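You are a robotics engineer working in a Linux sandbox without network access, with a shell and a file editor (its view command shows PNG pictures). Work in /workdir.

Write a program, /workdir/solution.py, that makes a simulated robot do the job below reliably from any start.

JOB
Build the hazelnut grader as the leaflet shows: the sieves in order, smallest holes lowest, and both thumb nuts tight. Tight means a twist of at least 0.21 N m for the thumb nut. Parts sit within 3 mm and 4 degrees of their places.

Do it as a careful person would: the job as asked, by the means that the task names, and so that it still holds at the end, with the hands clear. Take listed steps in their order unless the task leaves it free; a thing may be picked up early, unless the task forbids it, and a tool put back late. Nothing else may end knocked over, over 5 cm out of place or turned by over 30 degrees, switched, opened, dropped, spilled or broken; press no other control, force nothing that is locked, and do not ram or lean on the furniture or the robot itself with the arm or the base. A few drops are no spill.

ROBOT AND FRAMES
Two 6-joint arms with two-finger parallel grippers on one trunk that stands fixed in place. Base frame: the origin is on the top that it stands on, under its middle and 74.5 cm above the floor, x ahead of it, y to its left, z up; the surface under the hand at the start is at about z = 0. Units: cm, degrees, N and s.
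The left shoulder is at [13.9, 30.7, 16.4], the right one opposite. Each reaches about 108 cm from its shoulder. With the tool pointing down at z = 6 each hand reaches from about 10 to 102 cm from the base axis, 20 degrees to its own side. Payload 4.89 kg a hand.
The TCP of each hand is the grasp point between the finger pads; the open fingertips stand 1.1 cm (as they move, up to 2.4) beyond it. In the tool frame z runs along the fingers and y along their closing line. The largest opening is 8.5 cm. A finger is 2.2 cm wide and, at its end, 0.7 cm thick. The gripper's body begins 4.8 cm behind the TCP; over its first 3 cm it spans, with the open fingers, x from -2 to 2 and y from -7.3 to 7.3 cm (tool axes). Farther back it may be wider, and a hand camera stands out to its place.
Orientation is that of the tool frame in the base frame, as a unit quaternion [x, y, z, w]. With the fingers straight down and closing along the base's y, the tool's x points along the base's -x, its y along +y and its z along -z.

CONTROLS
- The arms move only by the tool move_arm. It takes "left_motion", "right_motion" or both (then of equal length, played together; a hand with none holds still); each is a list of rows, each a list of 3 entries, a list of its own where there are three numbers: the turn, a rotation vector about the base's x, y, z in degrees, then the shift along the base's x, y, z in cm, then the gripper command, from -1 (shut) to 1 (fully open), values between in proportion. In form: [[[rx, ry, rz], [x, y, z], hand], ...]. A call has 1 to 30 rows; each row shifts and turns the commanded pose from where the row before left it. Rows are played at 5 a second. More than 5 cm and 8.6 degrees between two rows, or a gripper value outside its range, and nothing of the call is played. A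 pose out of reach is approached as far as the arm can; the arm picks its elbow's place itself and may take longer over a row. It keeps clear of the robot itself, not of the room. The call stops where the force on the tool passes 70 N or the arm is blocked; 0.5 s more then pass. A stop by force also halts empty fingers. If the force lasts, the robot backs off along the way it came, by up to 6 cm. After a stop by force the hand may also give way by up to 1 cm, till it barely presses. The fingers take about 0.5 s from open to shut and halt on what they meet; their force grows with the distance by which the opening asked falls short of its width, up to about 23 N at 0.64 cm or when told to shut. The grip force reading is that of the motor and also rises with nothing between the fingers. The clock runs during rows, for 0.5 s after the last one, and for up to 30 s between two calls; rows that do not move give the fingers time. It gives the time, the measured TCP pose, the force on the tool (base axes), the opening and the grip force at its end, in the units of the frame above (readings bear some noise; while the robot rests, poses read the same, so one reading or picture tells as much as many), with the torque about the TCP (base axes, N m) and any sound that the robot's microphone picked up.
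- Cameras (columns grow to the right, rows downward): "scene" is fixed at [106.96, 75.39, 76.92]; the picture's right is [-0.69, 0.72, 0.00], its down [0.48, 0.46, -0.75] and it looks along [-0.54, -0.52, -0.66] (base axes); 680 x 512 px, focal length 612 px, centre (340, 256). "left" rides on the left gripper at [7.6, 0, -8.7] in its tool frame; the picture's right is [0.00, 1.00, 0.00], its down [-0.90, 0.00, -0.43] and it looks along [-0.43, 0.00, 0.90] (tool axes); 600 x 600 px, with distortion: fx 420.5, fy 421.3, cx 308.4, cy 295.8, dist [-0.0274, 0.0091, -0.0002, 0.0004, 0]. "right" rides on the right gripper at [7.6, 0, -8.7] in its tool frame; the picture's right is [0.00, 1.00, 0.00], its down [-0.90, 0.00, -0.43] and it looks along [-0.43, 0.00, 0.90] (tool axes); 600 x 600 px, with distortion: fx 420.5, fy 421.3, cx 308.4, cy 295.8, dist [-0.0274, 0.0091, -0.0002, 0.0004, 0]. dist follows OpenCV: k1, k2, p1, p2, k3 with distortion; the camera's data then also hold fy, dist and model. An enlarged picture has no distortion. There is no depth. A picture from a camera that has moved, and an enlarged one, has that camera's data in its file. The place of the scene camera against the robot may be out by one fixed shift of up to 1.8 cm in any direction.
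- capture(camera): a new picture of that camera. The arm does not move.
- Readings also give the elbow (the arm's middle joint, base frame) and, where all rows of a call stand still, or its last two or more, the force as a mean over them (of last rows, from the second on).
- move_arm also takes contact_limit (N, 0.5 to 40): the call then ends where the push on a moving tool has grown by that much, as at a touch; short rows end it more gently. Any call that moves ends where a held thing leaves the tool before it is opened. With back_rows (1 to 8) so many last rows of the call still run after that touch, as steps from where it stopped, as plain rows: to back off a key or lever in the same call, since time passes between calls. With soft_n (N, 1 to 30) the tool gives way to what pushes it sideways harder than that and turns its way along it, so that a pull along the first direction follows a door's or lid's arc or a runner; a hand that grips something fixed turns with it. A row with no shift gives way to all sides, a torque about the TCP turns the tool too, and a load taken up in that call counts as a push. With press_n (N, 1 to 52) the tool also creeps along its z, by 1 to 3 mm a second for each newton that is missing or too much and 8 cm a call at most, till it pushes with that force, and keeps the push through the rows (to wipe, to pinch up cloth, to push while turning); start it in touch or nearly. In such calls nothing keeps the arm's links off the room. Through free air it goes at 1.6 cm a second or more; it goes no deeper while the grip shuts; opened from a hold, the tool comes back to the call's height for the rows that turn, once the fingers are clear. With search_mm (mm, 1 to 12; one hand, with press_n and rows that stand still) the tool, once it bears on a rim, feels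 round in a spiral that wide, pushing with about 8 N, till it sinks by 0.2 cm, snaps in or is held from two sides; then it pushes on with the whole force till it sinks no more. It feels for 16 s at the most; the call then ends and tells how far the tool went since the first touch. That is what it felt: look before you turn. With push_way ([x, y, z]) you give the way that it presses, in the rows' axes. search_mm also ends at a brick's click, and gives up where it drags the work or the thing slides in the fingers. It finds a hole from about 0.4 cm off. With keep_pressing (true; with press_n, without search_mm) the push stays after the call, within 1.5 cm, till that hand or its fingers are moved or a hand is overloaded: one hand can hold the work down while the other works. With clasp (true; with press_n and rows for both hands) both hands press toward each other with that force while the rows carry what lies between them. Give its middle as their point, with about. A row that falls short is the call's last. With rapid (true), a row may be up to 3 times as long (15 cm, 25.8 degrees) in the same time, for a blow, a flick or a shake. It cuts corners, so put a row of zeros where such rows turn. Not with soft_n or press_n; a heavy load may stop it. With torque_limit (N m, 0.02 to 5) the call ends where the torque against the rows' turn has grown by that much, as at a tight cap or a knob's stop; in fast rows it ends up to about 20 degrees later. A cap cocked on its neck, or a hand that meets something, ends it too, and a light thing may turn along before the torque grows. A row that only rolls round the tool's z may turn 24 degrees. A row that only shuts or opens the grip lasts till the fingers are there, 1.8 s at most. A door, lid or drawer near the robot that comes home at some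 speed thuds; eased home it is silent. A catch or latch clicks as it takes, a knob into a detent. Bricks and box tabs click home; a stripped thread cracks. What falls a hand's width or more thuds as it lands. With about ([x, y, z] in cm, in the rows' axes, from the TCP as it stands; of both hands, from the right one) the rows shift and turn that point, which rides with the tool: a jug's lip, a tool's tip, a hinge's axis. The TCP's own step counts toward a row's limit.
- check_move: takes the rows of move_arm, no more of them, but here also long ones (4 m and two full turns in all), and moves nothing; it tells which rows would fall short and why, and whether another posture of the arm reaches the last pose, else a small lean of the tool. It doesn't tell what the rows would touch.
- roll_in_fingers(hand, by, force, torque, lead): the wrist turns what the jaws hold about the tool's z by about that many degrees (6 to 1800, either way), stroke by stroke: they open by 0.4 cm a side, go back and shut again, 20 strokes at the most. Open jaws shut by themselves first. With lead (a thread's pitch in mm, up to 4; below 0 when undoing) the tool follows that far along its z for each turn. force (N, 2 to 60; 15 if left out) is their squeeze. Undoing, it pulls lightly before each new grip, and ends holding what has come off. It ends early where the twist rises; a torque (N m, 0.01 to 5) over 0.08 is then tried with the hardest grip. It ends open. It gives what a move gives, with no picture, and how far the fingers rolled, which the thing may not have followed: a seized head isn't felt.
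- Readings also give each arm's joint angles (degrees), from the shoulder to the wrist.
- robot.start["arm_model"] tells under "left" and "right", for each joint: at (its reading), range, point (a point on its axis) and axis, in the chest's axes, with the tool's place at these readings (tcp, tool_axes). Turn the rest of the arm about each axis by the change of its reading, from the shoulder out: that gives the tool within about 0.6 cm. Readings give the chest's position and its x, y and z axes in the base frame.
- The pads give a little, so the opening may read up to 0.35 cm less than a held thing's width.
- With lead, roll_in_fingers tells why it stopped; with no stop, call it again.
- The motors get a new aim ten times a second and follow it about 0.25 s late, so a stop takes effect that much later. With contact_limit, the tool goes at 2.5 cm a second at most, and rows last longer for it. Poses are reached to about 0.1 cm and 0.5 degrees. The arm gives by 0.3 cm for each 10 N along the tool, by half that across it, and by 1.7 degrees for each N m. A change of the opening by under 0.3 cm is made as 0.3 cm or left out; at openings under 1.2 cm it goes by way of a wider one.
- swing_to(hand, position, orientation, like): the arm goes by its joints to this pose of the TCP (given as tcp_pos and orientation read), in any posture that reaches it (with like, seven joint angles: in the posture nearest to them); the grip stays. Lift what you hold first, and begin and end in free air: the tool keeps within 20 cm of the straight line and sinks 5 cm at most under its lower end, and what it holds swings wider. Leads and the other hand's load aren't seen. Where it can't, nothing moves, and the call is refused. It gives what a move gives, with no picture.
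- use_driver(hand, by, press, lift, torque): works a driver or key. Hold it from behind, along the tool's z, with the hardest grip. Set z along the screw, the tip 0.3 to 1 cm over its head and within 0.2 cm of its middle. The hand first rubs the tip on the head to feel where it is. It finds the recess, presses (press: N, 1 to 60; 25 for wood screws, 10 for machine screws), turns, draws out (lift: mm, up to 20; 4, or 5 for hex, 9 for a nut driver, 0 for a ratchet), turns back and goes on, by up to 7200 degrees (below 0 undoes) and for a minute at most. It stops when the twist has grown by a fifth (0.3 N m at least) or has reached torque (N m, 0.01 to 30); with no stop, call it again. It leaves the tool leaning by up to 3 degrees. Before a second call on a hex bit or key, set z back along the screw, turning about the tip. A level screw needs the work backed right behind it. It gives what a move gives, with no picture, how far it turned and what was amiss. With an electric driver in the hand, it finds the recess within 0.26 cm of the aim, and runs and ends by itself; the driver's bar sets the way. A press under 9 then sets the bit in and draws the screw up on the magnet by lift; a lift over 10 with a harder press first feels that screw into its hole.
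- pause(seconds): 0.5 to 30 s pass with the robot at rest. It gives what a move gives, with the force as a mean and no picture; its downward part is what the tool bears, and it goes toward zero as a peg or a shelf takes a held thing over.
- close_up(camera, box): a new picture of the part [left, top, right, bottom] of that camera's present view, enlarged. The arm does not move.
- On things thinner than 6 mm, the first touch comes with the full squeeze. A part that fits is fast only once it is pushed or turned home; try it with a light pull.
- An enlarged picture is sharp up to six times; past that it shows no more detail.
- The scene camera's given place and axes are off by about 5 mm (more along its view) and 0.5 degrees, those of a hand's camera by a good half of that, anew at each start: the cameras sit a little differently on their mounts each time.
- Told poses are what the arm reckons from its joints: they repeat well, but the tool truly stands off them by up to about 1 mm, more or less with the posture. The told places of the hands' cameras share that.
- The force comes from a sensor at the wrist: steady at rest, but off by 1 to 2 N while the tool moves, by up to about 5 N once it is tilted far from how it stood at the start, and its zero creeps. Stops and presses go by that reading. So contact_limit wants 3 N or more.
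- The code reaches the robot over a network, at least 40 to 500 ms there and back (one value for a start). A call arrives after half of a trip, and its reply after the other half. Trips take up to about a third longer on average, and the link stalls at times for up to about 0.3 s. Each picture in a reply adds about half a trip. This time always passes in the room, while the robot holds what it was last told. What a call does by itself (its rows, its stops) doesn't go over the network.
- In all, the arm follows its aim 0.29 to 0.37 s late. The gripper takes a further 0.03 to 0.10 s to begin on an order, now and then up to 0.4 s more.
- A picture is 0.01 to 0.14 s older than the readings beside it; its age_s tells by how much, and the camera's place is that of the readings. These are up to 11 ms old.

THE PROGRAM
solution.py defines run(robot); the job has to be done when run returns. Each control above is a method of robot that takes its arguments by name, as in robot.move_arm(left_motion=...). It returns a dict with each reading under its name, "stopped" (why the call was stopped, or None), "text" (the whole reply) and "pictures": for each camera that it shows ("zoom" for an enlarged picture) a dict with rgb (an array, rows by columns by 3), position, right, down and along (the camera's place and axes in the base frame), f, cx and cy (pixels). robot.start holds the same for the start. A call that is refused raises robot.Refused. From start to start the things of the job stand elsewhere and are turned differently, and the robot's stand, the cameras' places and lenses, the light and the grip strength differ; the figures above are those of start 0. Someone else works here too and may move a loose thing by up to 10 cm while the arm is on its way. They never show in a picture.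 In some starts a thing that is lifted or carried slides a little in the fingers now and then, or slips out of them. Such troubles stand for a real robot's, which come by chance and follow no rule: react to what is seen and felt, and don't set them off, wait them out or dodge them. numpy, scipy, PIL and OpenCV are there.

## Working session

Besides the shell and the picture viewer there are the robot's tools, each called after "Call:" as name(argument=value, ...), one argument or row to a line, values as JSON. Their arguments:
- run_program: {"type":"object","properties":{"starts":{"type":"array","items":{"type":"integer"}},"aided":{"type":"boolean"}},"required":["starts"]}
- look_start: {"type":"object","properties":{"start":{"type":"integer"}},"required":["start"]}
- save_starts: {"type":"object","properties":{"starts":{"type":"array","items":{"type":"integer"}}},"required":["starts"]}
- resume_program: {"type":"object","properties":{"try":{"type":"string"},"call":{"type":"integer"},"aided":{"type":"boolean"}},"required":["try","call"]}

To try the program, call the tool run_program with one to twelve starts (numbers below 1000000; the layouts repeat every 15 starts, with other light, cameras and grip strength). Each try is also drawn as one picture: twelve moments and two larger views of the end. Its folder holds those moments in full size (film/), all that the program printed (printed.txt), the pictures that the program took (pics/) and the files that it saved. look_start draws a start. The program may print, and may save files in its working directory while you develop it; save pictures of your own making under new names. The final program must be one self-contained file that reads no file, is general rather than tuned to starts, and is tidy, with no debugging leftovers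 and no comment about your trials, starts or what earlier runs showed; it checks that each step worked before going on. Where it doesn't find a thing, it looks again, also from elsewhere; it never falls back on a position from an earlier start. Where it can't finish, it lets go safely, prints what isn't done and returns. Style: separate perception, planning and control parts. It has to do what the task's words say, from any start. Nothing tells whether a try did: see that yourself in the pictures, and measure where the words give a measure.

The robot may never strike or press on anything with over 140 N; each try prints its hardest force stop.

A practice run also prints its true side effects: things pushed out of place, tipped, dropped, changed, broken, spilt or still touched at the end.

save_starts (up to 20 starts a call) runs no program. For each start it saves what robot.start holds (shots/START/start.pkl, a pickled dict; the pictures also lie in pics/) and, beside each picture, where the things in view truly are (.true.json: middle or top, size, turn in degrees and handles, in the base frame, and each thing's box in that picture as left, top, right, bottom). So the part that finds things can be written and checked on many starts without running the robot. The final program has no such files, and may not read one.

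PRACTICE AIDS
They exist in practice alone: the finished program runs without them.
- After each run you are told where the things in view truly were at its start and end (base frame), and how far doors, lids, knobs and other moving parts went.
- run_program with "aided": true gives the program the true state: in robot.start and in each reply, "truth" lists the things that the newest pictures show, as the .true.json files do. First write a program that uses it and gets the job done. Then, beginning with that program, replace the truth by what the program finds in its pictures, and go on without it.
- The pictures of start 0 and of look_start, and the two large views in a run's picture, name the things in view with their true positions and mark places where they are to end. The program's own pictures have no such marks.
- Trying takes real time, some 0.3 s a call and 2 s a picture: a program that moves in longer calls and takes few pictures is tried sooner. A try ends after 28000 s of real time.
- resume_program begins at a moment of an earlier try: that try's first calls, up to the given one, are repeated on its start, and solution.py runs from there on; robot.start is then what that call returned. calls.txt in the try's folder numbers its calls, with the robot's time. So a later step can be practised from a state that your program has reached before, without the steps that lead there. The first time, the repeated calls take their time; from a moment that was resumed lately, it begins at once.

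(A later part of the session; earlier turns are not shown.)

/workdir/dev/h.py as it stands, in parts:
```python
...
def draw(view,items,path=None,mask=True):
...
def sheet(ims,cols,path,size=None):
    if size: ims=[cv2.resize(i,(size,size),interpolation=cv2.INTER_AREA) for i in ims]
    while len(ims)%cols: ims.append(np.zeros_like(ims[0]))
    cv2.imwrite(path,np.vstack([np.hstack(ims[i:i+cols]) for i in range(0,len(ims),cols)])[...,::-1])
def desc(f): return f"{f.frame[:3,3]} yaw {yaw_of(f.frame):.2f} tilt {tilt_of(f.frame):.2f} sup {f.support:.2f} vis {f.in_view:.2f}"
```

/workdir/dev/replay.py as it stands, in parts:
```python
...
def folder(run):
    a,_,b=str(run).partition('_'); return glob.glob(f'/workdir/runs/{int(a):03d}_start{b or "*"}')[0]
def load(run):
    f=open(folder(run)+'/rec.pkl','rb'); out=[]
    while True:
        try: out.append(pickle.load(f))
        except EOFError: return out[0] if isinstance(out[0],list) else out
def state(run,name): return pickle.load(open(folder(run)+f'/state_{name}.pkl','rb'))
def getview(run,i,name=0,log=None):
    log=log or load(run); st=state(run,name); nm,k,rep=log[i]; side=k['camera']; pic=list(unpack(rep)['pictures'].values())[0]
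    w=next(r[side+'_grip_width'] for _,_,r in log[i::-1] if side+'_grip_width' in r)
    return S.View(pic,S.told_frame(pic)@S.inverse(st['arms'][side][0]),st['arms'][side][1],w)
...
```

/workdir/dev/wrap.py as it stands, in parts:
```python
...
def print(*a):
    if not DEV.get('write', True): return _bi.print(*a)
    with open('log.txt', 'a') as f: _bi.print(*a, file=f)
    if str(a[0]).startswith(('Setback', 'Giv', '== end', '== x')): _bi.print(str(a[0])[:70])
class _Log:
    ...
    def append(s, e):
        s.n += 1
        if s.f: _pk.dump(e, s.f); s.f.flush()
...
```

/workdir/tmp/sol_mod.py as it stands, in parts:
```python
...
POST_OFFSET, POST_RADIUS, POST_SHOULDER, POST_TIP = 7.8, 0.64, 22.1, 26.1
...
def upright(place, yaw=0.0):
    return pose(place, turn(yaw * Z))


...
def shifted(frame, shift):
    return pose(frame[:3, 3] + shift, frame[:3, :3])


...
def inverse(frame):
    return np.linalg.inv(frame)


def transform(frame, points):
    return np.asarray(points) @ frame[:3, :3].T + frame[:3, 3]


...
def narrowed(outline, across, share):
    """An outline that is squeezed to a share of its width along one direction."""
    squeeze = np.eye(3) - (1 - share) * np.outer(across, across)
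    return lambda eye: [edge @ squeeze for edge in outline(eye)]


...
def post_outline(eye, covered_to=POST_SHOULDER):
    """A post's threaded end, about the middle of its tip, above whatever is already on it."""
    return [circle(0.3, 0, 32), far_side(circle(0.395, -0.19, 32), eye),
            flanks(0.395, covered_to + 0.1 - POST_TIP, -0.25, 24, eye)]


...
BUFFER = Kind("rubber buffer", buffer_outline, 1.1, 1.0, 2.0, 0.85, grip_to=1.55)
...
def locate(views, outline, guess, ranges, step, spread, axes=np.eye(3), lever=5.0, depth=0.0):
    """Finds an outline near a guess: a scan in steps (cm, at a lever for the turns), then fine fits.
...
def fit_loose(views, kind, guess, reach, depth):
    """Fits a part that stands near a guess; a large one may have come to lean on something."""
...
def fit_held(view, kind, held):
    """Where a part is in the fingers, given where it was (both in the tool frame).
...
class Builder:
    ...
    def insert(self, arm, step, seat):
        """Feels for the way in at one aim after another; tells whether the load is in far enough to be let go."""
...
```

```bash
cd /workdir && python - <<'E'
import sys; sys.path.insert(0,'dev')
from replay import *
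for run in ('23_104','23_107'):
    log=load(run); n=0
    for i,(nm,k,r) in enumerate(log):
        if nm=='roll_in_fingers':
            n+=1
            if n<=12: print(run,i,k['by'],k['torque'],r['fingers rolled'],r['left_torque'],r['left_grip_width'],r['left_finger_force'],r['t'],(r['stopped'] or '')[-30:])
    last=[r for nm,k,r in log if nm=='roll_in_fingers'][4]; print(last['text'][:900]); print(list(last))
E
python dev/replay.py 23_109 335 420
```

```text
23_104 446 1080.0 0.27 1080.0 [-0.03, -0.07, -0.01] 4.21 0.0 1103.2 
23_104 449 1080.0 0.27 1080.0 [0.07, -0.09, 0.01] 4.21 0.1 1174.3 
23_104 452 1080.0 0.27 19.0 [-0.1, -0.03, 0.01] 4.24 0.0 1194.4 t rose to the torque asked for
23_104 455 60.0 0.35 47.0 [-0.01, -0.08, -0.01] 4.24 0.0 1214.1 t rose to the torque asked for
23_104 458 60.0 0.35 60.0 [-0.02, -0.04, 0.01] 4.11 0.1 1225.8 
23_104 461 30.0 0.27 30.0 [0.04, -0.04, 0.0] 4.08 0.1 1236.6 
23_104 486 1080.0 0.27 51.0 [-0.06, -0.03, 0.0] 4.03 0.1 1298.4 t rose to the torque asked for
23_104 489 60.0 0.35 60.0 [-0.07, -0.01, 0.01] 4.11 0.1 1309.6 
23_104 492 60.0 0.35 60.0 [0.02, 0.0, 0.0] 4.11 0.1 1321.3 
23_104 495 30.0 0.27 30.0 [-0.04, -0.05, -0.01] 4.03 0.0 1332.0 
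23_104 520 1080.0 0.27 45.0 [-0.08, 0.0, 0.01] 4.03 0.1 1394.1 t rose to the torque asked for
23_104 523 60.0 0.35 60.0 [-0.02, -0.03, 0.0] 4.11 0.1 1404.4 
t: 1225.8
left_tcp_pos: [45.95, 7.66, 27.14]
left_orientation: [0.492, 0.871, -0.005, 0.0]
left_wrist_force: [-0.2, 0.1, 0.1]
left_mean force: [-0.14, 0.19, 0.22]
left_torque: [-0.02, -0.04, 0.01]
left_grip_width: 4.11
left_finger_force: 0.1
left_joint angles: [25.7, 3.2, 0.0, 97.8, 101.0, 89.4, -33.2]
left_elbow: [7.89, 40.31, 58.8]
right_tcp_pos: [42.14, -29.94, 37.97]
right_orientation: [-0.002, 1.0, 0.001, -0.003]
right_wrist_force: [-0.5, -0.5, 0.8]
right_mean force: [-0.39, -0.41, 0.85]
right_torque: [0.07, -0.09, -0.02]
right_grip_width: 2.21
right_finger_force: 0.1
right_joint angles: [-2.2, -17.9, 0.0, 100.0, 81.8, 89.9, -2.4]
right_elbow: [-7.0, -40.79, 56.8]
chest position: [-0.0, -0.01, 16.39]
chest axes: [[1.0, 0.0, 0.0], [0.0, 1.0, 0.0], [0.0, 0.0, 1.0]]
fingers rolled: 60.0
strokes: 1
['stopped', 'text', 't', 'left_tcp_pos', 'left_orientation', 'left_wrist_force', 'left_mean force', 'left_torque', 'left_grip_width', 'left_finger_force', 'left_joint angles', 'left_elbow', 'right_tcp_pos', 'right_orientation', 'right_wrist_force', 'right_mean force', 'right_torque', 'right_grip_width', 'right_finger_force', 'right_joint angles', 'right_elbow', 'chest position', 'chest axes', 'fingers rolled', 'strokes', 'pictures']
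23_107 439 1080.0 0.27 1080.0 [0.05, -0.02, 0.01] 4.19 0.0 1014.0 
23_107 442 1080.0 0.27 1080.0 [0.11, 0.0, 0.0] 4.19 0.0 1085.3 
23_107 445 1080.0 0.27 19.0 [0.02, 0.02, 0.01] 4.22 0.1 1104.9 t rose to the torque asked for
23_107 448 60.0 0.35 60.0 [0.04, 0.04, -0.01] 4.19 0.0 1115.4 
23_107 451 60.0 0.35 60.0 [0.06, -0.03, 0.0] 4.22 0.1 1134.4 
23_107 454 30.0 0.27 30.0 [0.06, 0.04, 0.0] 4.16 0.1 1144.7 
23_107 479 1080.0 0.27 234.0 [0.13, 0.02, -0.01] 4.13 0.1 1215.2 t rose to the torque asked for
23_107 482 60.0 0.35 60.0 [0.09, 0.09, 0.0] 4.13 0.1 1225.0 
23_107 485 60.0 0.35 60.0 [0.06, 0.02, 0.0] 4.13 0.1 1236.2 
23_107 488 30.0 0.27 30.0 [0.13, 0.02, 0.0] 4.0 0.0 1246.6 
23_107 513 1080.0 0.27 222.0 [0.17, 0.01, 0.0] 4.06 0.1 1317.0 t rose to the torque asked for
23_107 516 60.0 0.35 60.0 [0.21, 0.05, 0.02] 4.13 0.2 1328.2 
t: 1134.4
left_tcp_pos: [47.01, 7.46, 26.93]
left_orientation: [0.357, 0.934, -0.003, 0.005]
left_wrist_force: [0.0, -0.6, 0.1]
left_mean force: [-0.11, -0.82, 0.09]
left_torque: [0.06, -0.03, 0.0]
left_grip_width: 4.22
left_finger_force: 0.1
left_joint angles: [25.5, 4.4, 0.0, 97.0, 101.9, 89.7, -16.3]
left_elbow: [8.6, 40.0, 58.78]
right_tcp_pos: [41.99, -29.88, 38.03]
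right_orientation: [0.0, 1.0, -0.003, -0.002]
right_wrist_force: [0.1, 1.4, 0.0]
right_mean force: [0.11, 1.31, 0.01]
right_torque: [-0.2, 0.0, 0.01]
right_grip_width: 2.21
right_finger_force: 0.1
right_joint angles: [-1.8, -18.0, 0.0, 100.0, 81.8, 90.4, -1.8]
right_elbow: [-7.09, -40.9, 56.8]
chest position: [-0.01, -0.01, 16.39]
chest axes: [[1.0, 0.0, 0.0], [0.0, 1.0, 0.0], [0.0, 0.0, 1.0]]
fingers rolled: 60.0
strokes: 2
['stopped', 'text', 't', 'left_tcp_pos', 'left_orientation', 'left_wrist_force', 'left_mean force', 'left_torque', 'left_grip_width', 'left_finger_force', 'left_joint angles', 'left_elbow', 'right_tcp_pos', 'right_orientation', 'right_wrist_force', 'right_mean force', 'right_torque', 'right_grip_width', 'right_finger_force', 'right_joint angles', 'right_elbow', 'chest position', 'chest axes', 'fingers rolled', 'strokes', 'pictures']
335 move_ l 794.9 [45.79, 12.14, 32.95] yaw -0.3 tilt 0.4 w 3.83 F [-0.3, 0.2, 0.1] T [-0.05, -0.03, -0.01] 
336 move_ l 800.2 [62.42, 53.58, 8.28] yaw 0.0 tilt 0.1 w 3.83 F [0.2, 0.4, 0.9] T [-0.06, 0.02, -0.01] 
337 close_up l [353, 242, 479, 368]
338 move_ l 802.6 [62.4, 62.53, 8.36] yaw 0.0 tilt 0.1 w 3.83 F [0.2, 0.3, 0.3] T [-0.05, 0.03, -0.01] 
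339 close_up l [138, 242, 263, 367]
340 move_ l 805.9 [62.33, 57.99, 6.08] yaw 0.0 tilt 0.1 w 3.83 F [0.2, 0.6, 1.1] T [-0.09, 0.02, 0.0] 
341 move_ l 807.8 [62.39, 58.03, 4.95] yaw 0.0 tilt 0.1 w 3.83 F [0.2, 0.6, 1.2] T [-0.1, 0.03, -0.01] 
342 close_up l [248, 282, 368, 402]
343 move_ l 810.3 [62.36, 58.01, 3.47] yaw 0.0 tilt 0.1 w 3.83 F [0.0, 0.5, 0.8] T [-0.07, 0.0, 0.01] 
344 move_ l 812.0 [62.36, 58.01, 3.47] yaw 0.0 tilt 0.1 w 1.81 F [0.5, 0.6, 1.6] T [-0.09, 0.08, 0.01] 
345 move_ l 814.3 [62.38, 58.03, 5.44] yaw 0.0 tilt 0.1 w 1.81 F [-0.1, 0.5, 0.5] T [-0.09, -0.01, -0.02] 
346 close_up l [245, 305, 372, 431]
347 move_ l 816.5 [58.3, 58.01, 14.62] yaw 0.0 tilt 0.2 w 1.51 F [0.1, 0.7, 0.3] T [-0.11, 0.02, -0.02] stopped in row 4 (left hand): the held thing left the tool; 
348 move_ l 819.3 [58.28, 58.05, 33.03] yaw 0.0 tilt 0.1 w 1.51 F [0.0, 0.6, 0.0] T [-0.08, 0.0, -0.02] 
349 move_ l 821.4 [58.28, 58.05, 33.02] yaw 0.0 tilt 0.1 w 8.53 F [0.2, 0.6, 0.0] T [-0.1, 0.04, -0.03] 
350 move_ l 825.1 [44.06, 14.99, 38.02] yaw 0.0 tilt 0.1 w 8.53 F [0.3, 1.1, 0.8] T [-0.17, 0.05, -0.01] 
351 capture l 
352 move_ l 829.6 [46.01, 18.79, 33.02] yaw 0.0 tilt 0.1 w 8.53 F [-0.1, -0.2, 1.0] T [0.02, -0.01, -0.02] 
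353 close_up l [353, 234, 473, 354]
354 move_ l 832.0 [46.03, 27.76, 33.0] yaw 0.0 tilt 0.1 w 8.53 F [0.2, 0.0, 1.1] T [-0.02, 0.02, -0.02] 
355 close_up l [145, 233, 265, 353]
356 move_ l 836.2 [44.0, 46.02, 37.94] yaw 0.0 tilt 0.1 w 8.53 F [0.3, 0.1, 0.8] T [-0.03, 0.03, -0.02] 
357 close_up l [0, 170, 240, 410]
358 close_up l [133, 264, 253, 384]
359 close_up l [180, 170, 420, 410]
360 close_up l [347, 260, 467, 380]
361 close_up l [253, 272, 373, 392]
362 close_up l [289, 272, 409, 392]
363 close_up l [189, 264, 309, 384]
364 move_ l 858.9 [44.0, 46.02, 37.94] yaw 0.0 tilt 0.1 w 3.75 F [0.4, 0.3, 0.6] T [-0.05, 0.05, -0.02] 
365 move_ l 862.8 [61.42, 53.57, 8.33] yaw 0.0 tilt 0.1 w 3.75 F [0.1, 0.7, 0.9] T [-0.13, 0.03, -0.01] 
366 close_up l [355, 241, 481, 366]
367 move_ l 865.2 [61.36, 62.59, 8.28] yaw 0.0 tilt 0.1 w 3.75 F [0.0, -0.1, 0.7] T [0.0, -0.01, -0.01] 
368 close_up l [137, 242, 263, 368]
369 move_ l 868.5 [61.35, 58.1, 6.2] yaw 0.0 tilt 0.1 w 3.75 F [0.2, 0.7, 0.9] T [-0.12, 0.03, 0.0] 
370 move_ l 870.6 [61.3, 58.06, 4.96] yaw 0.0 tilt 0.1 w 3.75 F [0.3, 0.8, 0.8] T [-0.12, 0.04, 0.0] 
371 close_up l [250, 283, 370, 403]
372 move_ l 873.1 [61.28, 58.06, 3.49] yaw 0.0 tilt 0.1 w 3.75 F [0.3, 0.7, 1.2] T [-0.1, 0.06, 0.0] 
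373 move_ l 874.8 [61.28, 58.06, 3.5] yaw 0.0 tilt 0.1 w 1.73 F [-0.2, 0.8, 1.3] T [-0.12, -0.01, 0.0] 
374 move_ l 877.0 [61.3, 58.02, 5.49] yaw 0.0 tilt 0.1 w 1.73 F [0.3, 0.7, -0.1] T [-0.11, 0.03, -0.01] 
375 close_up l [245, 304, 372, 432]
376 move_ l 881.1 [50.0, 58.09, 32.97] yaw 0.0 tilt 0.1 w 1.73 F [0.2, 0.9, 0.3] T [-0.13, 0.03, -0.02] 
377 move_ l 886.2 [45.95, 18.73, 32.63] yaw -0.9 tilt 0.4 w 1.73 F [-0.3, 0.8, 0.7] T [-0.13, -0.03, -0.01] 
378 close_up l [353, 235, 473, 355]
379 move_ l 888.6 [46.05, 27.77, 32.57] yaw -0.9 tilt 0.4 w 1.73 F [0.1, 0.3, 0.7] T [-0.06, 0.03, -0.01] 
380 close_up l [144, 237, 264, 357]
381 move_ l 891.5 [45.93, 23.3, 30.09] yaw -0.9 tilt 5.4 w 1.73 F [0.1, 0.7, 0.9] T [-0.11, 0.02, -0.01] 
382 close_up l [244, 305, 373, 434]
383 move_ l 894.0 [45.83, 23.23, 29.36] yaw -0.9 tilt 5.4 w 1.73 F [0.2, 0.5, 0.7] T [-0.08, 0.02, -0.01] 
384 move_ l 895.9 [45.97, 23.22, 28.85] yaw -0.9 tilt 5.4 w 1.73 F [0.1, 0.4, 1.2] T [-0.07, 0.02, -0.01] 
385 move_ l 897.7 [45.99, 23.2, 28.62] yaw -0.9 tilt 5.4 w 1.73 F [0.1, 0.1, 1.3] T [-0.03, 0.02, 0.0] stopped in row 5 (left hand): the force on the tool changed 
386 close_up l [244, 305, 373, 434]
387 move_ l 900.2 [46.01, 23.22, 29.3] yaw -0.9 tilt 5.4 w 1.73 F [0.6, 0.7, 0.3] T [-0.11, 0.08, -0.01] 
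388 move_ l 902.1 [45.6, 23.24, 28.78] yaw -0.9 tilt 12.6 w 1.73 F [0.3, 0.3, 0.8] T [-0.03, 0.07, -0.01] 
389 move_ l 904.0 [45.63, 23.25, 28.43] yaw -0.9 tilt 12.6 w 1.73 F [0.4, 0.6, 1.1] T [-0.07, 0.09, -0.03] stopped in row 6 (left hand): the force on the tool changed 
390 close_up l [245, 309, 372, 435]
391 move_ l 906.5 [45.65, 23.24, 29.13] yaw -0.9 tilt 12.6 w 1.73 F [0.1, 0.6, 0.9] T [-0.08, 0.01, -0.02] 
392 move_ l 908.4 [45.35, 23.27, 28.6] yaw -0.9 tilt 19.1 w 1.73 F [0.3, 0.2, 0.9] T [-0.03, 0.07, -0.01] 
393 move_ l 910.4 [45.35, 23.28, 28.24] yaw -0.9 tilt 19.1 w 1.73 F [0.4, 0.2, 1.0] T [-0.02, 0.08, 0.0] stopped in row 7 (left hand): the force on the tool changed 
394 close_up l [247, 315, 370, 438]
395 move_ l 912.9 [45.36, 23.28, 28.99] yaw -0.9 tilt 19.1 w 1.73 F [0.3, 0.4, 1.0] T [-0.05, 0.08, -0.02] 
396 move_ l 914.8 [45.11, 23.21, 28.39] yaw -1.0 tilt 25.5 w 1.73 F [0.1, -0.1, 1.8] T [0.03, 0.11, 0.01] 
397 move_ l 916.8 [45.14, 23.21, 28.06] yaw -1.0 tilt 25.5 w 1.73 F [0.2, 0.0, 1.1] T [0.0, 0.08, 0.01] stopped in row 6 (left hand): the force on the tool changed 
398 close_up l [246, 317, 370, 441]
399 move_ l 919.3 [45.12, 23.24, 28.78] yaw -1.0 tilt 25.5 w 1.73 F [0.4, -0.2, 1.0] T [0.03, 0.09, 0.01] 
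400 move_ l 921.2 [44.93, 23.3, 28.04] yaw -0.7 tilt 35.9 w 1.73 F [0.4, -0.7, 1.3] T [0.09, 0.13, 0.06] 
401 move_ l 925.8 [44.96, 23.28, 26.36] yaw -0.8 tilt 35.7 w 1.73 F [0.2, -0.6, 2.1] T [0.09, 0.18, 0.08] stopped in row 20 (left hand): the force on the tool changed
402 close_up l [246, 320, 371, 445]
403 move_ l 928.5 [45.0, 23.32, 27.41] yaw -0.7 tilt 35.7 w 1.73 F [0.4, -0.1, 1.4] T [0.01, 0.14, 0.01] 
404 move_ l 930.4 [44.83, 23.22, 27.01] yaw -1.0 tilt 41.1 w 1.73 F [2.1, 0.5, 2.8] T [0.07, 0.07, 0.06] 
405 move_ l 933.6 [44.8, 23.22, 26.03] yaw -0.9 tilt 41.0 w 1.73 F [0.6, -0.7, 1.5] T [0.07, 0.18, 0.08] stopped in row 13 (left hand): the force on the tool changed
406 close_up l [244, 355, 372, 483]
407 move_ l 936.3 [44.83, 23.21, 27.24] yaw -0.9 tilt 41.0 w 1.73 F [-0.2, -0.2, 0.9] T [0.03, 0.03, 0.03] 
408 move_ l 938.0 [44.8, 23.28, 26.97] yaw -0.9 tilt 41.1 w 1.73 F [2.3, -1.2, 3.1] T [0.09, 0.11, 0.09] 
409 move_ l 942.0 [44.79, 23.29, 25.6] yaw -1.0 tilt 41.0 w 1.73 F [0.5, -0.6, 3.2] T [0.1, 0.16, 0.07] stopped in row 17 (left hand): the force on the tool changed
410 close_up l [244, 355, 372, 483]
411 move_ l 944.7 [44.79, 23.29, 25.6] yaw -1.0 tilt 41.0 w 3.81 F [0.3, -0.4, 2.0] T [0.07, 0.21, 0.06] 
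412 move_ l 946.8 [44.73, 23.29, 30.61] yaw -1.0 tilt 41.0 w 3.81 F [0.0, -0.6, 1.2] T [0.08, 0.07, 0.06] 
413 move_ l 949.3 [44.62, 18.75, 30.63] yaw -0.9 tilt 41.0 w 3.81 F [-0.1, -0.4, 1.5] T [0.06, 0.12, 0.05] 
414 close_up l [353, 172, 525, 344]
415 move_ l 951.7 [44.84, 27.78, 30.57] yaw -0.9 tilt 41.0 w 3.81 F [-0.1, -0.5, 1.4] T [0.07, 0.07, 0.06] 
416 close_up l [94, 172, 266, 344]
417 move_ l 955.1 [44.78, 27.87, 32.94] yaw -0.9 tilt 41.0 w 3.81 F [0.4, -0.8, 0.8] T [0.09, 0.09, 0.08] 
418 move_ l 956.9 [44.78, 27.86, 32.94] yaw -0.9 tilt 41.0 w 8.48 F [0.2, -0.6, 0.8] T [0.07, 0.07, 0.06] 
419 move_ l 960.0 [44.1, 14.91, 38.0] yaw 0.1 tilt 0.1 w 8.48 F [0.2, 0.8, 0.8] T [-0.12, 0.04, -0.02] 
420 capture l 
```

```bash
cd /workdir && cat dev/pic.py && python dev/pic.py 4 400 23_109:346,366,371,375,382,386,390,394,402,410,414,416
```

```text
# pic.py cols size run:i ...
import sys; sys.path.insert(0,'/workdir/dev')
from replay import *
ims=[]; logs={}
for a in sys.argv[3:]:
    run,i=a.split(':'); logs.setdefault(run,None); logs[run]=logs[run] or load(run)
    for j in i.split(','):
        im=list(unpack(logs[run][int(j)][2])['pictures'].values())[0]['rgb']; im=cv2.resize(im,(int(sys.argv[2]),)*2,interpolation=cv2.INTER_AREA)
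        cv2.putText(im,f'{run}:{j}',(4,14),0,.5,(255,255,0),1); ims.append(im)
H.sheet(ims,int(sys.argv[1]),'/workdir/tmp/a.png')
```

View /workdir/tmp/a.png

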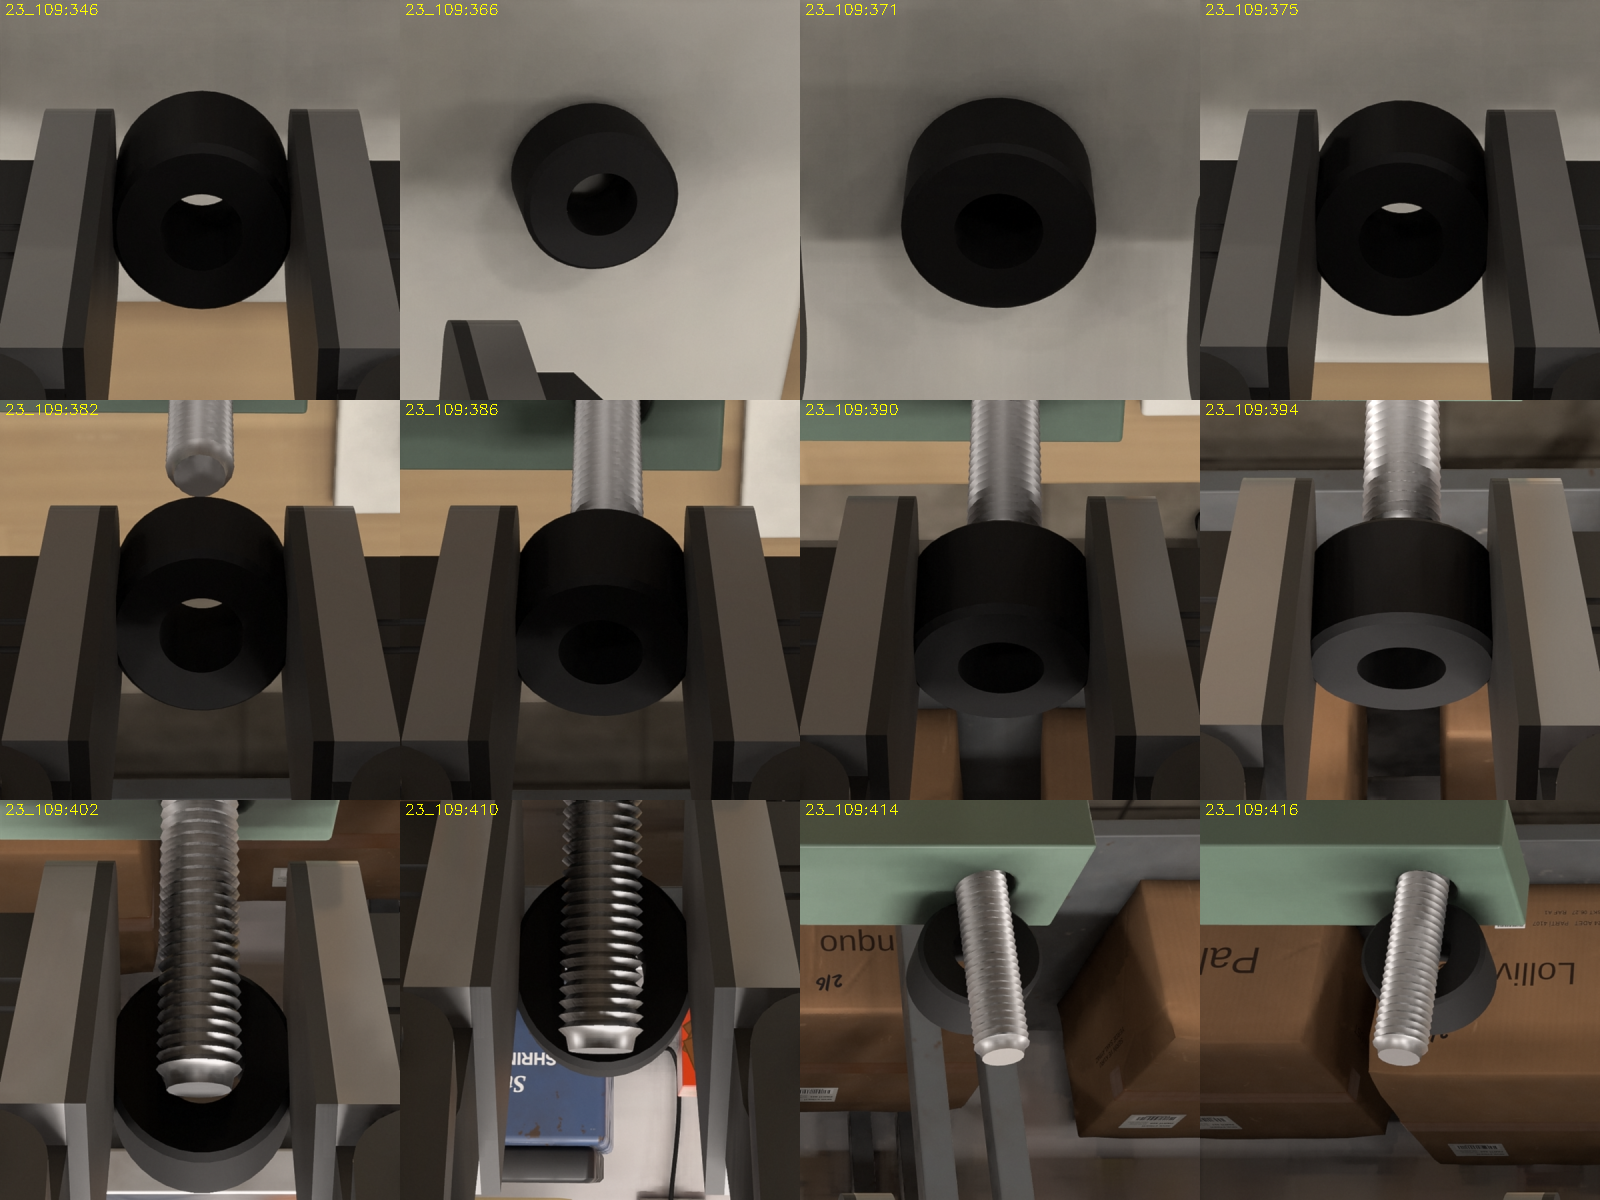

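```bash
cd /workdir && cat dev/h.py && for s in 100 101 102 103 104 105 106 107 108 109; do echo "== $s"; awk '/^== 10 /{p=1} /^== 14 /{p=0} p' runs/023_start$s/log.txt | grep -E "down|^== |Setb" | cut -c1-60 | sed 's/ True True//' | tr '\n' ';' | cut -c1-520; echo; done
```

```text
import sys,pickle,glob,json,time,os
import numpy as np, cv2
src=''.join(open(f).read() for f in sorted(glob.glob('/workdir/src/[a-e]_*.py')))
open('/workdir/tmp/sol_mod.py','w').write(src); sys.path.insert(0,'/workdir/tmp')
from sol_mod import *
import sol_mod as S
np.set_printoptions(precision=3,suppress=True,linewidth=170)
def readpose(r,h): return pose(r[h+'_tcp_pos'],Rotation.from_quat(r[h+'_orientation']).as_matrix())
def mount0(start,h):
    d=pickle.load(open(f'/workdir/shots/{start}/start.pkl','rb')); return inverse(readpose(d,h))@told_frame(d['pictures'][h])
def xview(run,name,start,corr=np.zeros(6)):
    d=pickle.load(open(f'/workdir/runs/{run}/x_{name}.pkl','rb')); d['rgb']=cv2.imread(f'/workdir/runs/{run}/x_{name}.png')[...,::-1].copy()
    h=d['cam']; m=mount0(start,h); tool=told_frame(d)@inverse(m)
    return View(d,tool,m@pose(corr[:3],turn(np.degrees(corr[3:]))),d['read'][h+'_grip_width'])
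def draw(view,items,path=None,mask=True):
    im=np.clip(view.image,0,255).astype(np.uint8).copy()
    if mask:
        cs,_=cv2.findContours(view.free,cv2.RETR_LIST,cv2.CHAIN_APPROX_NONE); cv2.drawContours(im,cs,-1,(0,255,255),1)
    for outline,frame in items:
        pts,px,n=outline_in_view(view,outline,frame); ok=view.sees(px)
        if not ok.any(): continue
        tol=max(1,.014*view.scale(pts.mean(0)))
        off,c,lw=nearest_edges(view,px,n,1.8*tol); c=c*(lw<.35*c)
        for p,o,k,s in zip(px,off,c,ok):
            if s: cv2.circle(im,tuple(np.round(p*16).astype(int)),16,(0,255,0) if abs(o)<tol and k>view.faint else (255,0,255),-1,cv2.LINE_AA,4)
    if path: cv2.imwrite(path,im[...,::-1])
    return im
def sheet(ims,cols,path,size=None):
    if size: ims=[cv2.resize(i,(size,size),interpolation=cv2.INTER_AREA) for i in ims]
    while len(ims)%cols: ims.append(np.zeros_like(ims[0]))
    cv2.imwrite(path,np.vstack([np.hstack(ims[i:i+cols]) for i in range(0,len(ims),cols)])[...,::-1])
def desc(f): return f"{f.frame[:3,3]} yaw {yaw_of(f.frame):.2f} tilt {tilt_of(f.frame):.2f} sup {f.support:.2f} vis {f.in_view:.2f}"
== 100
== 10 call 298 t 676.4;   down [-0.03 -0.04  0.07] 0.4;== 11 call 338 t 764.2;   down [0.01 0.02 0.09] 0.2 True False;== 12 call 368 t 820.4;   down [-0.03 -0.03  0.43] 0.2;== 13 call 398 t 875.7;   down [ 0.01 -0.03  0.32] 0.1;

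== 101
== 10 call 359 t 966.5;   down [ 0.04  0.01 -0.01] 0.3;== 11 call 399 t 1064.6;   down [-0.   -0.06  0.03] 0.1;== 12 call 429 t 1131.3;   down [-0.02  0.02  0.35] 0.1;== 13 call 459 t 1195.2;   down [ 0.01 -0.    0.4 ] 0.1;

== 102
== 10 call 267 t 580.7;   down [ 0.08 -0.01 -0.04] 0.1;== 11 call 307 t 663.9;   down [-0.04  0.    0.08] 0.1;== 12 call 337 t 720.8;   down [ 0.03 -0.01  0.36] 0.1;== 13 call 367 t 774.5;   down [-0.01  0.01  0.45] 0.1;

== 103
== 10 call 267 t 625.0;   down [ 0.02 -0.   -0.  ] 0.1;== 11 call 307 t 720.0;   down [ 0.03 -0.    2.93] 0.1;   down [ 0.05 -0.04 -0.01] 0.1;== 12 call 341 t 788.2;   down [ 0.01 -0.02  0.34] 0.2;== 13 call 371 t 847.0;   down [0.07 0.02 0.29] 0.1;

== 104
== 10 call 270 t 662.2;   down [ 0.03 -0.05  0.02] 0.2;== 11 call 310 t 759.4;   down [0.03 0.03 2.9 ] 0.1;   down [ 0.03  0.03 -0.04] 0.1 True False;== 12 call 344 t 830.2;   down [ 0.02 -0.03  0.32] 0.1;== 13 call 374 t 891.8;   down [ 0.07 -0.02  1.79] 0.1;   down [0.01 0.03 0.29] 0.1;

== 105
== 10 call 268 t 559.9;   down [ 0.08 -0.04  0.02] 0.1;== 11 call 308 t 644.6;   down [-0.03  0.    2.89] 0.1;   down [0.02 0.04 2.92] 0.1;   down [ 0.06 -0.01 -0.01] 0.1;== 12 call 346 t 709.4;   down [0.01 0.01 0.32] 0.1;== 13 call 376 t 760.1;   down [ 0.05 -0.07  0.42] 0.0;

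== 106
== 10 call 268 t 624.2;   down [-0.04 -0.    0.06] 0.2;== 11 call 308 t 715.5;   down [-0.01 -0.02 -0.01] 0.2 True False;== 12 call 338 t 775.3;   down [-0.02  0.04  0.34] 0.2;== 13 call 368 t 832.1;   down [0.08 0.02 0.43] 0.2;

== 107
== 10 call 267 t 608.9;   down [-0.07  0.01  0.08] 1.5;== 11 call 307 t 700.3;   down [ 0.1  -0.04  2.98] 4.8;   down [-0.01 -0.01  0.03] 0.1;== 12 call 341 t 766.5;   down [-0.01 -0.03  0.34] 0.1;== 13 call 371 t 823.7;   down [-0.04 -0.    0.34] 0.3;

== 108
== 10 call 305 t 776.0;   down [ 0.04 -0.02  0.06] 0.3;== 11 call 345 t 873.6;   down [ 0.08 -0.    0.07] 0.2;== 12 call 375 t 940.4;   down [ 0.02 -0.04  0.37] 0.2;== 13 call 405 t 1003.7;   down [0.04 0.01 0.33] 0.3;

== 109
== 10 call 294 t 698.9;   down [ 0.04  0.02 -0.07] 0.3;== 11 call 334 t 791.4;Setback: the rubber buffer slipped out of the fingers.;   down [ 0.16 -0.03  3.27] 7.1;   down [ 0.18 -0.    3.18] 6.4;   down [0.11 0.02 3.16] 6.4;   down [ 0.03 -0.03  3.22] 10.3;   down [0.19 0.02 2.68] 5.0;   down [-0.01 -0.05  2.5 ] 0.2;   down [-0.03  0.03  2.02] 1.2;Setback: the rubber buffer is not in its place.;Setback: a rubber buffer is nowhere to be seen.;Setback: a rubber buffer is nowhere to be seen.;Setback: a rubber buffer
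```

```bash
cd /workdir && cat > dev/x1.py <<'E'
import sys; sys.path.insert(0,'/workdir/dev')
from replay import *
from sol_mod import *
run='23_109'; log=load(run); st=state(run,11)
V=lambda i:getview(run,i,0,log)
guess=upright(transform(st['stand'],(POST_OFFSET,0,POST_TIP)))
vs=[V(378),V(380)]; po=lambda e:post_outline(e,23.1)
f=locate(vs,po,guess,(.6,.6,.2,0,0,0),.05,(1,1,.3,0,0,0)); print('post',H.desc(f)); post=f.frame
b=fit_loose([V(366),V(368)],BUFFER,upright((61.35,58.1,1.9)),.9,1.); print('buffer',H.desc(b))
v=V(375); held=inverse(shifted(v.tool,-2*Z))@b.frame; held[1,3]=0; print(held[:3,3].round(2))
ims=[H.draw(x,[(po,post)],mask=False) for x in vs]
for i in (375,382,386,390,394,398):
    v=V(i); f=fit_held(v,BUFFER,held); held=f.frame; W=v.tool@held
    print(i,held[:3,3].round(2),held[:3,2].round(2),round(f.support,2),'top',W[:3,3].round(2),'foot',transform(W,-1.1*Z).round(2))
    ims.append(H.draw(v,[(narrowed(BUFFER.outline,held[1,:3],v.opening/2),W),(po,post)],mask=False))
H.sheet(ims,4,'/workdir/tmp/a.png',450)
E
python dev/x1.py
```

```text
post [45.97  23.266 26.1  ] yaw 0.00 tilt 0.00 sup 0.81 vis 1.00
buffer [61.276 58.083  1.978] yaw 0.00 tilt 0.00 sup 0.80 vis 1.00
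[-0.01  0.    1.49]
375 [0.03 0.   1.25] [-0.1  -0.   -0.99] 0.78 top [61.23 58.05  4.21] foot [61.12 58.05  3.12]
382 [0.03 0.   1.25] [-0.1  -0.   -0.99] 0.78 top [46.   23.33 28.82] foot [45.99 23.33 27.72]
386 [-0.05  0.    1.14] [-0.22 -0.   -0.98] 0.75 top [46.13 23.23 27.47] foot [45.99 23.23 26.38]
390 [-0.28  0.    1.15] [-0.33 -0.   -0.94] 0.58 top [46.14 23.26 27.38] foot [46.02 23.26 26.29]
394 [-0.39  0.    1.09] [-0.43 -0.   -0.9 ] 0.7 top [46.08 23.28 27.36] foot [45.95 23.28 26.27]
398 [-0.51 -0.    0.98] [-0.59 -0.   -0.81] 0.88 top [46.   23.23 27.42] foot [45.8  23.24 26.34]
```

View /workdir/tmp/a.png

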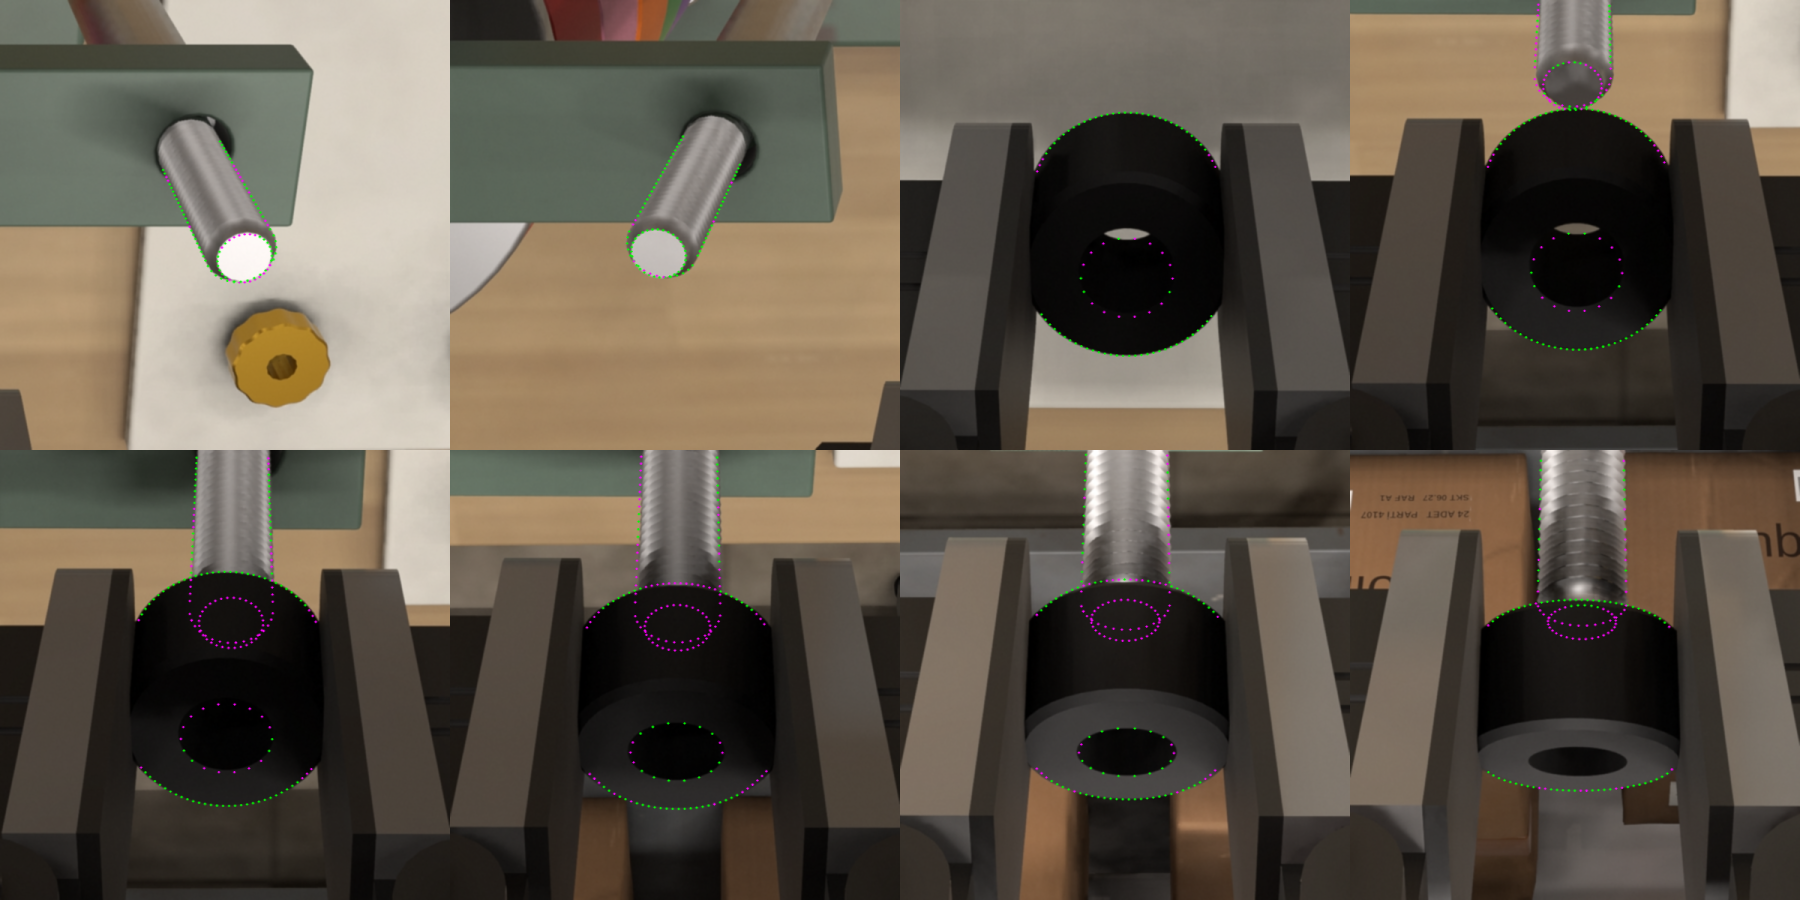

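```bash
cd /workdir && cat > dev/x2.py <<'E'
# collects, for each buffer taken, the views and poses around the grip
import sys; sys.path.insert(0,'/workdir/dev')
from replay import *
from sol_mod import *
out=[]
for s in range(100,110):
    run=f'23_{s}'; log=load(run); last=None
    calls=[int(l.split()[3]) for l in open(folder(run)+'/log.txt') if l.startswith(('== 10 ','== 12 ','== x'))][:2]
    for i in range(calls[0],calls[1]):
        nm,k,r=log[i]
        if nm=='move_arm' and 'left_motion' in k and abs(k['left_motion'][0][2]-(2*1.55/8.5-1))<1e-3 and len(k['left_motion'])==3 and not np.any(k['left_motion'][0][1]) and log[i+2][0]=='close_up' and r['left_tcp_pos'][2]<5:
            V=lambda j:getview(run,j,0,log)
            st=[j for j in range(i-9,i) if log[j][0]=='close_up'][-3:]
            later=[]
            for j in range(i+3,i+60):
                if log[j][0]=='move_arm' and log[j][2]['left_grip_width']>2.1 or (log[j][2].get('stopped') or '').count('left the tool'): break
                if log[j][0]=='close_up': later.append(j)
            out.append(dict(run=run,i=i,before=[V(j) for j in st],first=V(i+2),later=[(j,V(j)) for j in later[2:]],posts=[V(j) for j in later[:2]],tcp=r['left_tcp_pos']))
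            print(run,i,r['left_grip_width'],r['left_finger_force'],later)
pickle.dump(out,open('/workdir/tmp/buffers.pkl','wb'))
ims=[np.clip(255*(o['first'].image/255)**.45,0,255).astype(np.uint8) for o in (out[0],out[4],out[9],out[15],out[-2],out[-1])]
H.sheet(ims,3,'/workdir/tmp/a.png',560)
E
python dev/x2.py
```

```text
23_100 318 1.84 8.1 [323, 325, 327, 332]
23_100 348 1.84 8.1 [353, 355, 357, 362]
23_101 379 1.8 8.8 [384, 386, 388, 393]
23_101 409 1.8 8.3 [414, 416, 418, 423]
23_102 287 1.77 10.5 [292, 294, 296, 301]
23_102 317 1.77 9.5 [322, 324, 326, 331]
23_103 287 1.76 11.4 [292, 294, 296, 301]
23_103 317 1.81 9.6 [322, 324, 326, 330, 335]
23_104 290 1.77 8.4 [295, 297, 299, 304]
23_104 320 1.77 8.5 [325, 327, 329, 333, 338]
23_105 288 1.79 7.6 [293, 295, 297, 302]
23_105 318 1.76 8.8 [323, 325, 327, 331, 335, 340]
23_106 288 1.76 8.9 [293, 295, 297, 302]
23_106 318 1.76 10.5 [323, 325, 327, 332]
23_107 287 1.79 6.9 [292, 294, 296, 301]
23_107 317 1.79 7.0 [322, 324, 326, 330, 335]
23_108 325 1.78 9.1 [330, 332, 334, 339]
23_108 355 1.81 8.0 [360, 362, 364, 369]
23_109 314 1.81 7.0 [319, 321, 323, 328]
23_109 344 1.81 7.6 []
23_109 373 1.73 4.5 [378, 380, 382, 386, 390, 394, 398, 402, 406, 410]
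```

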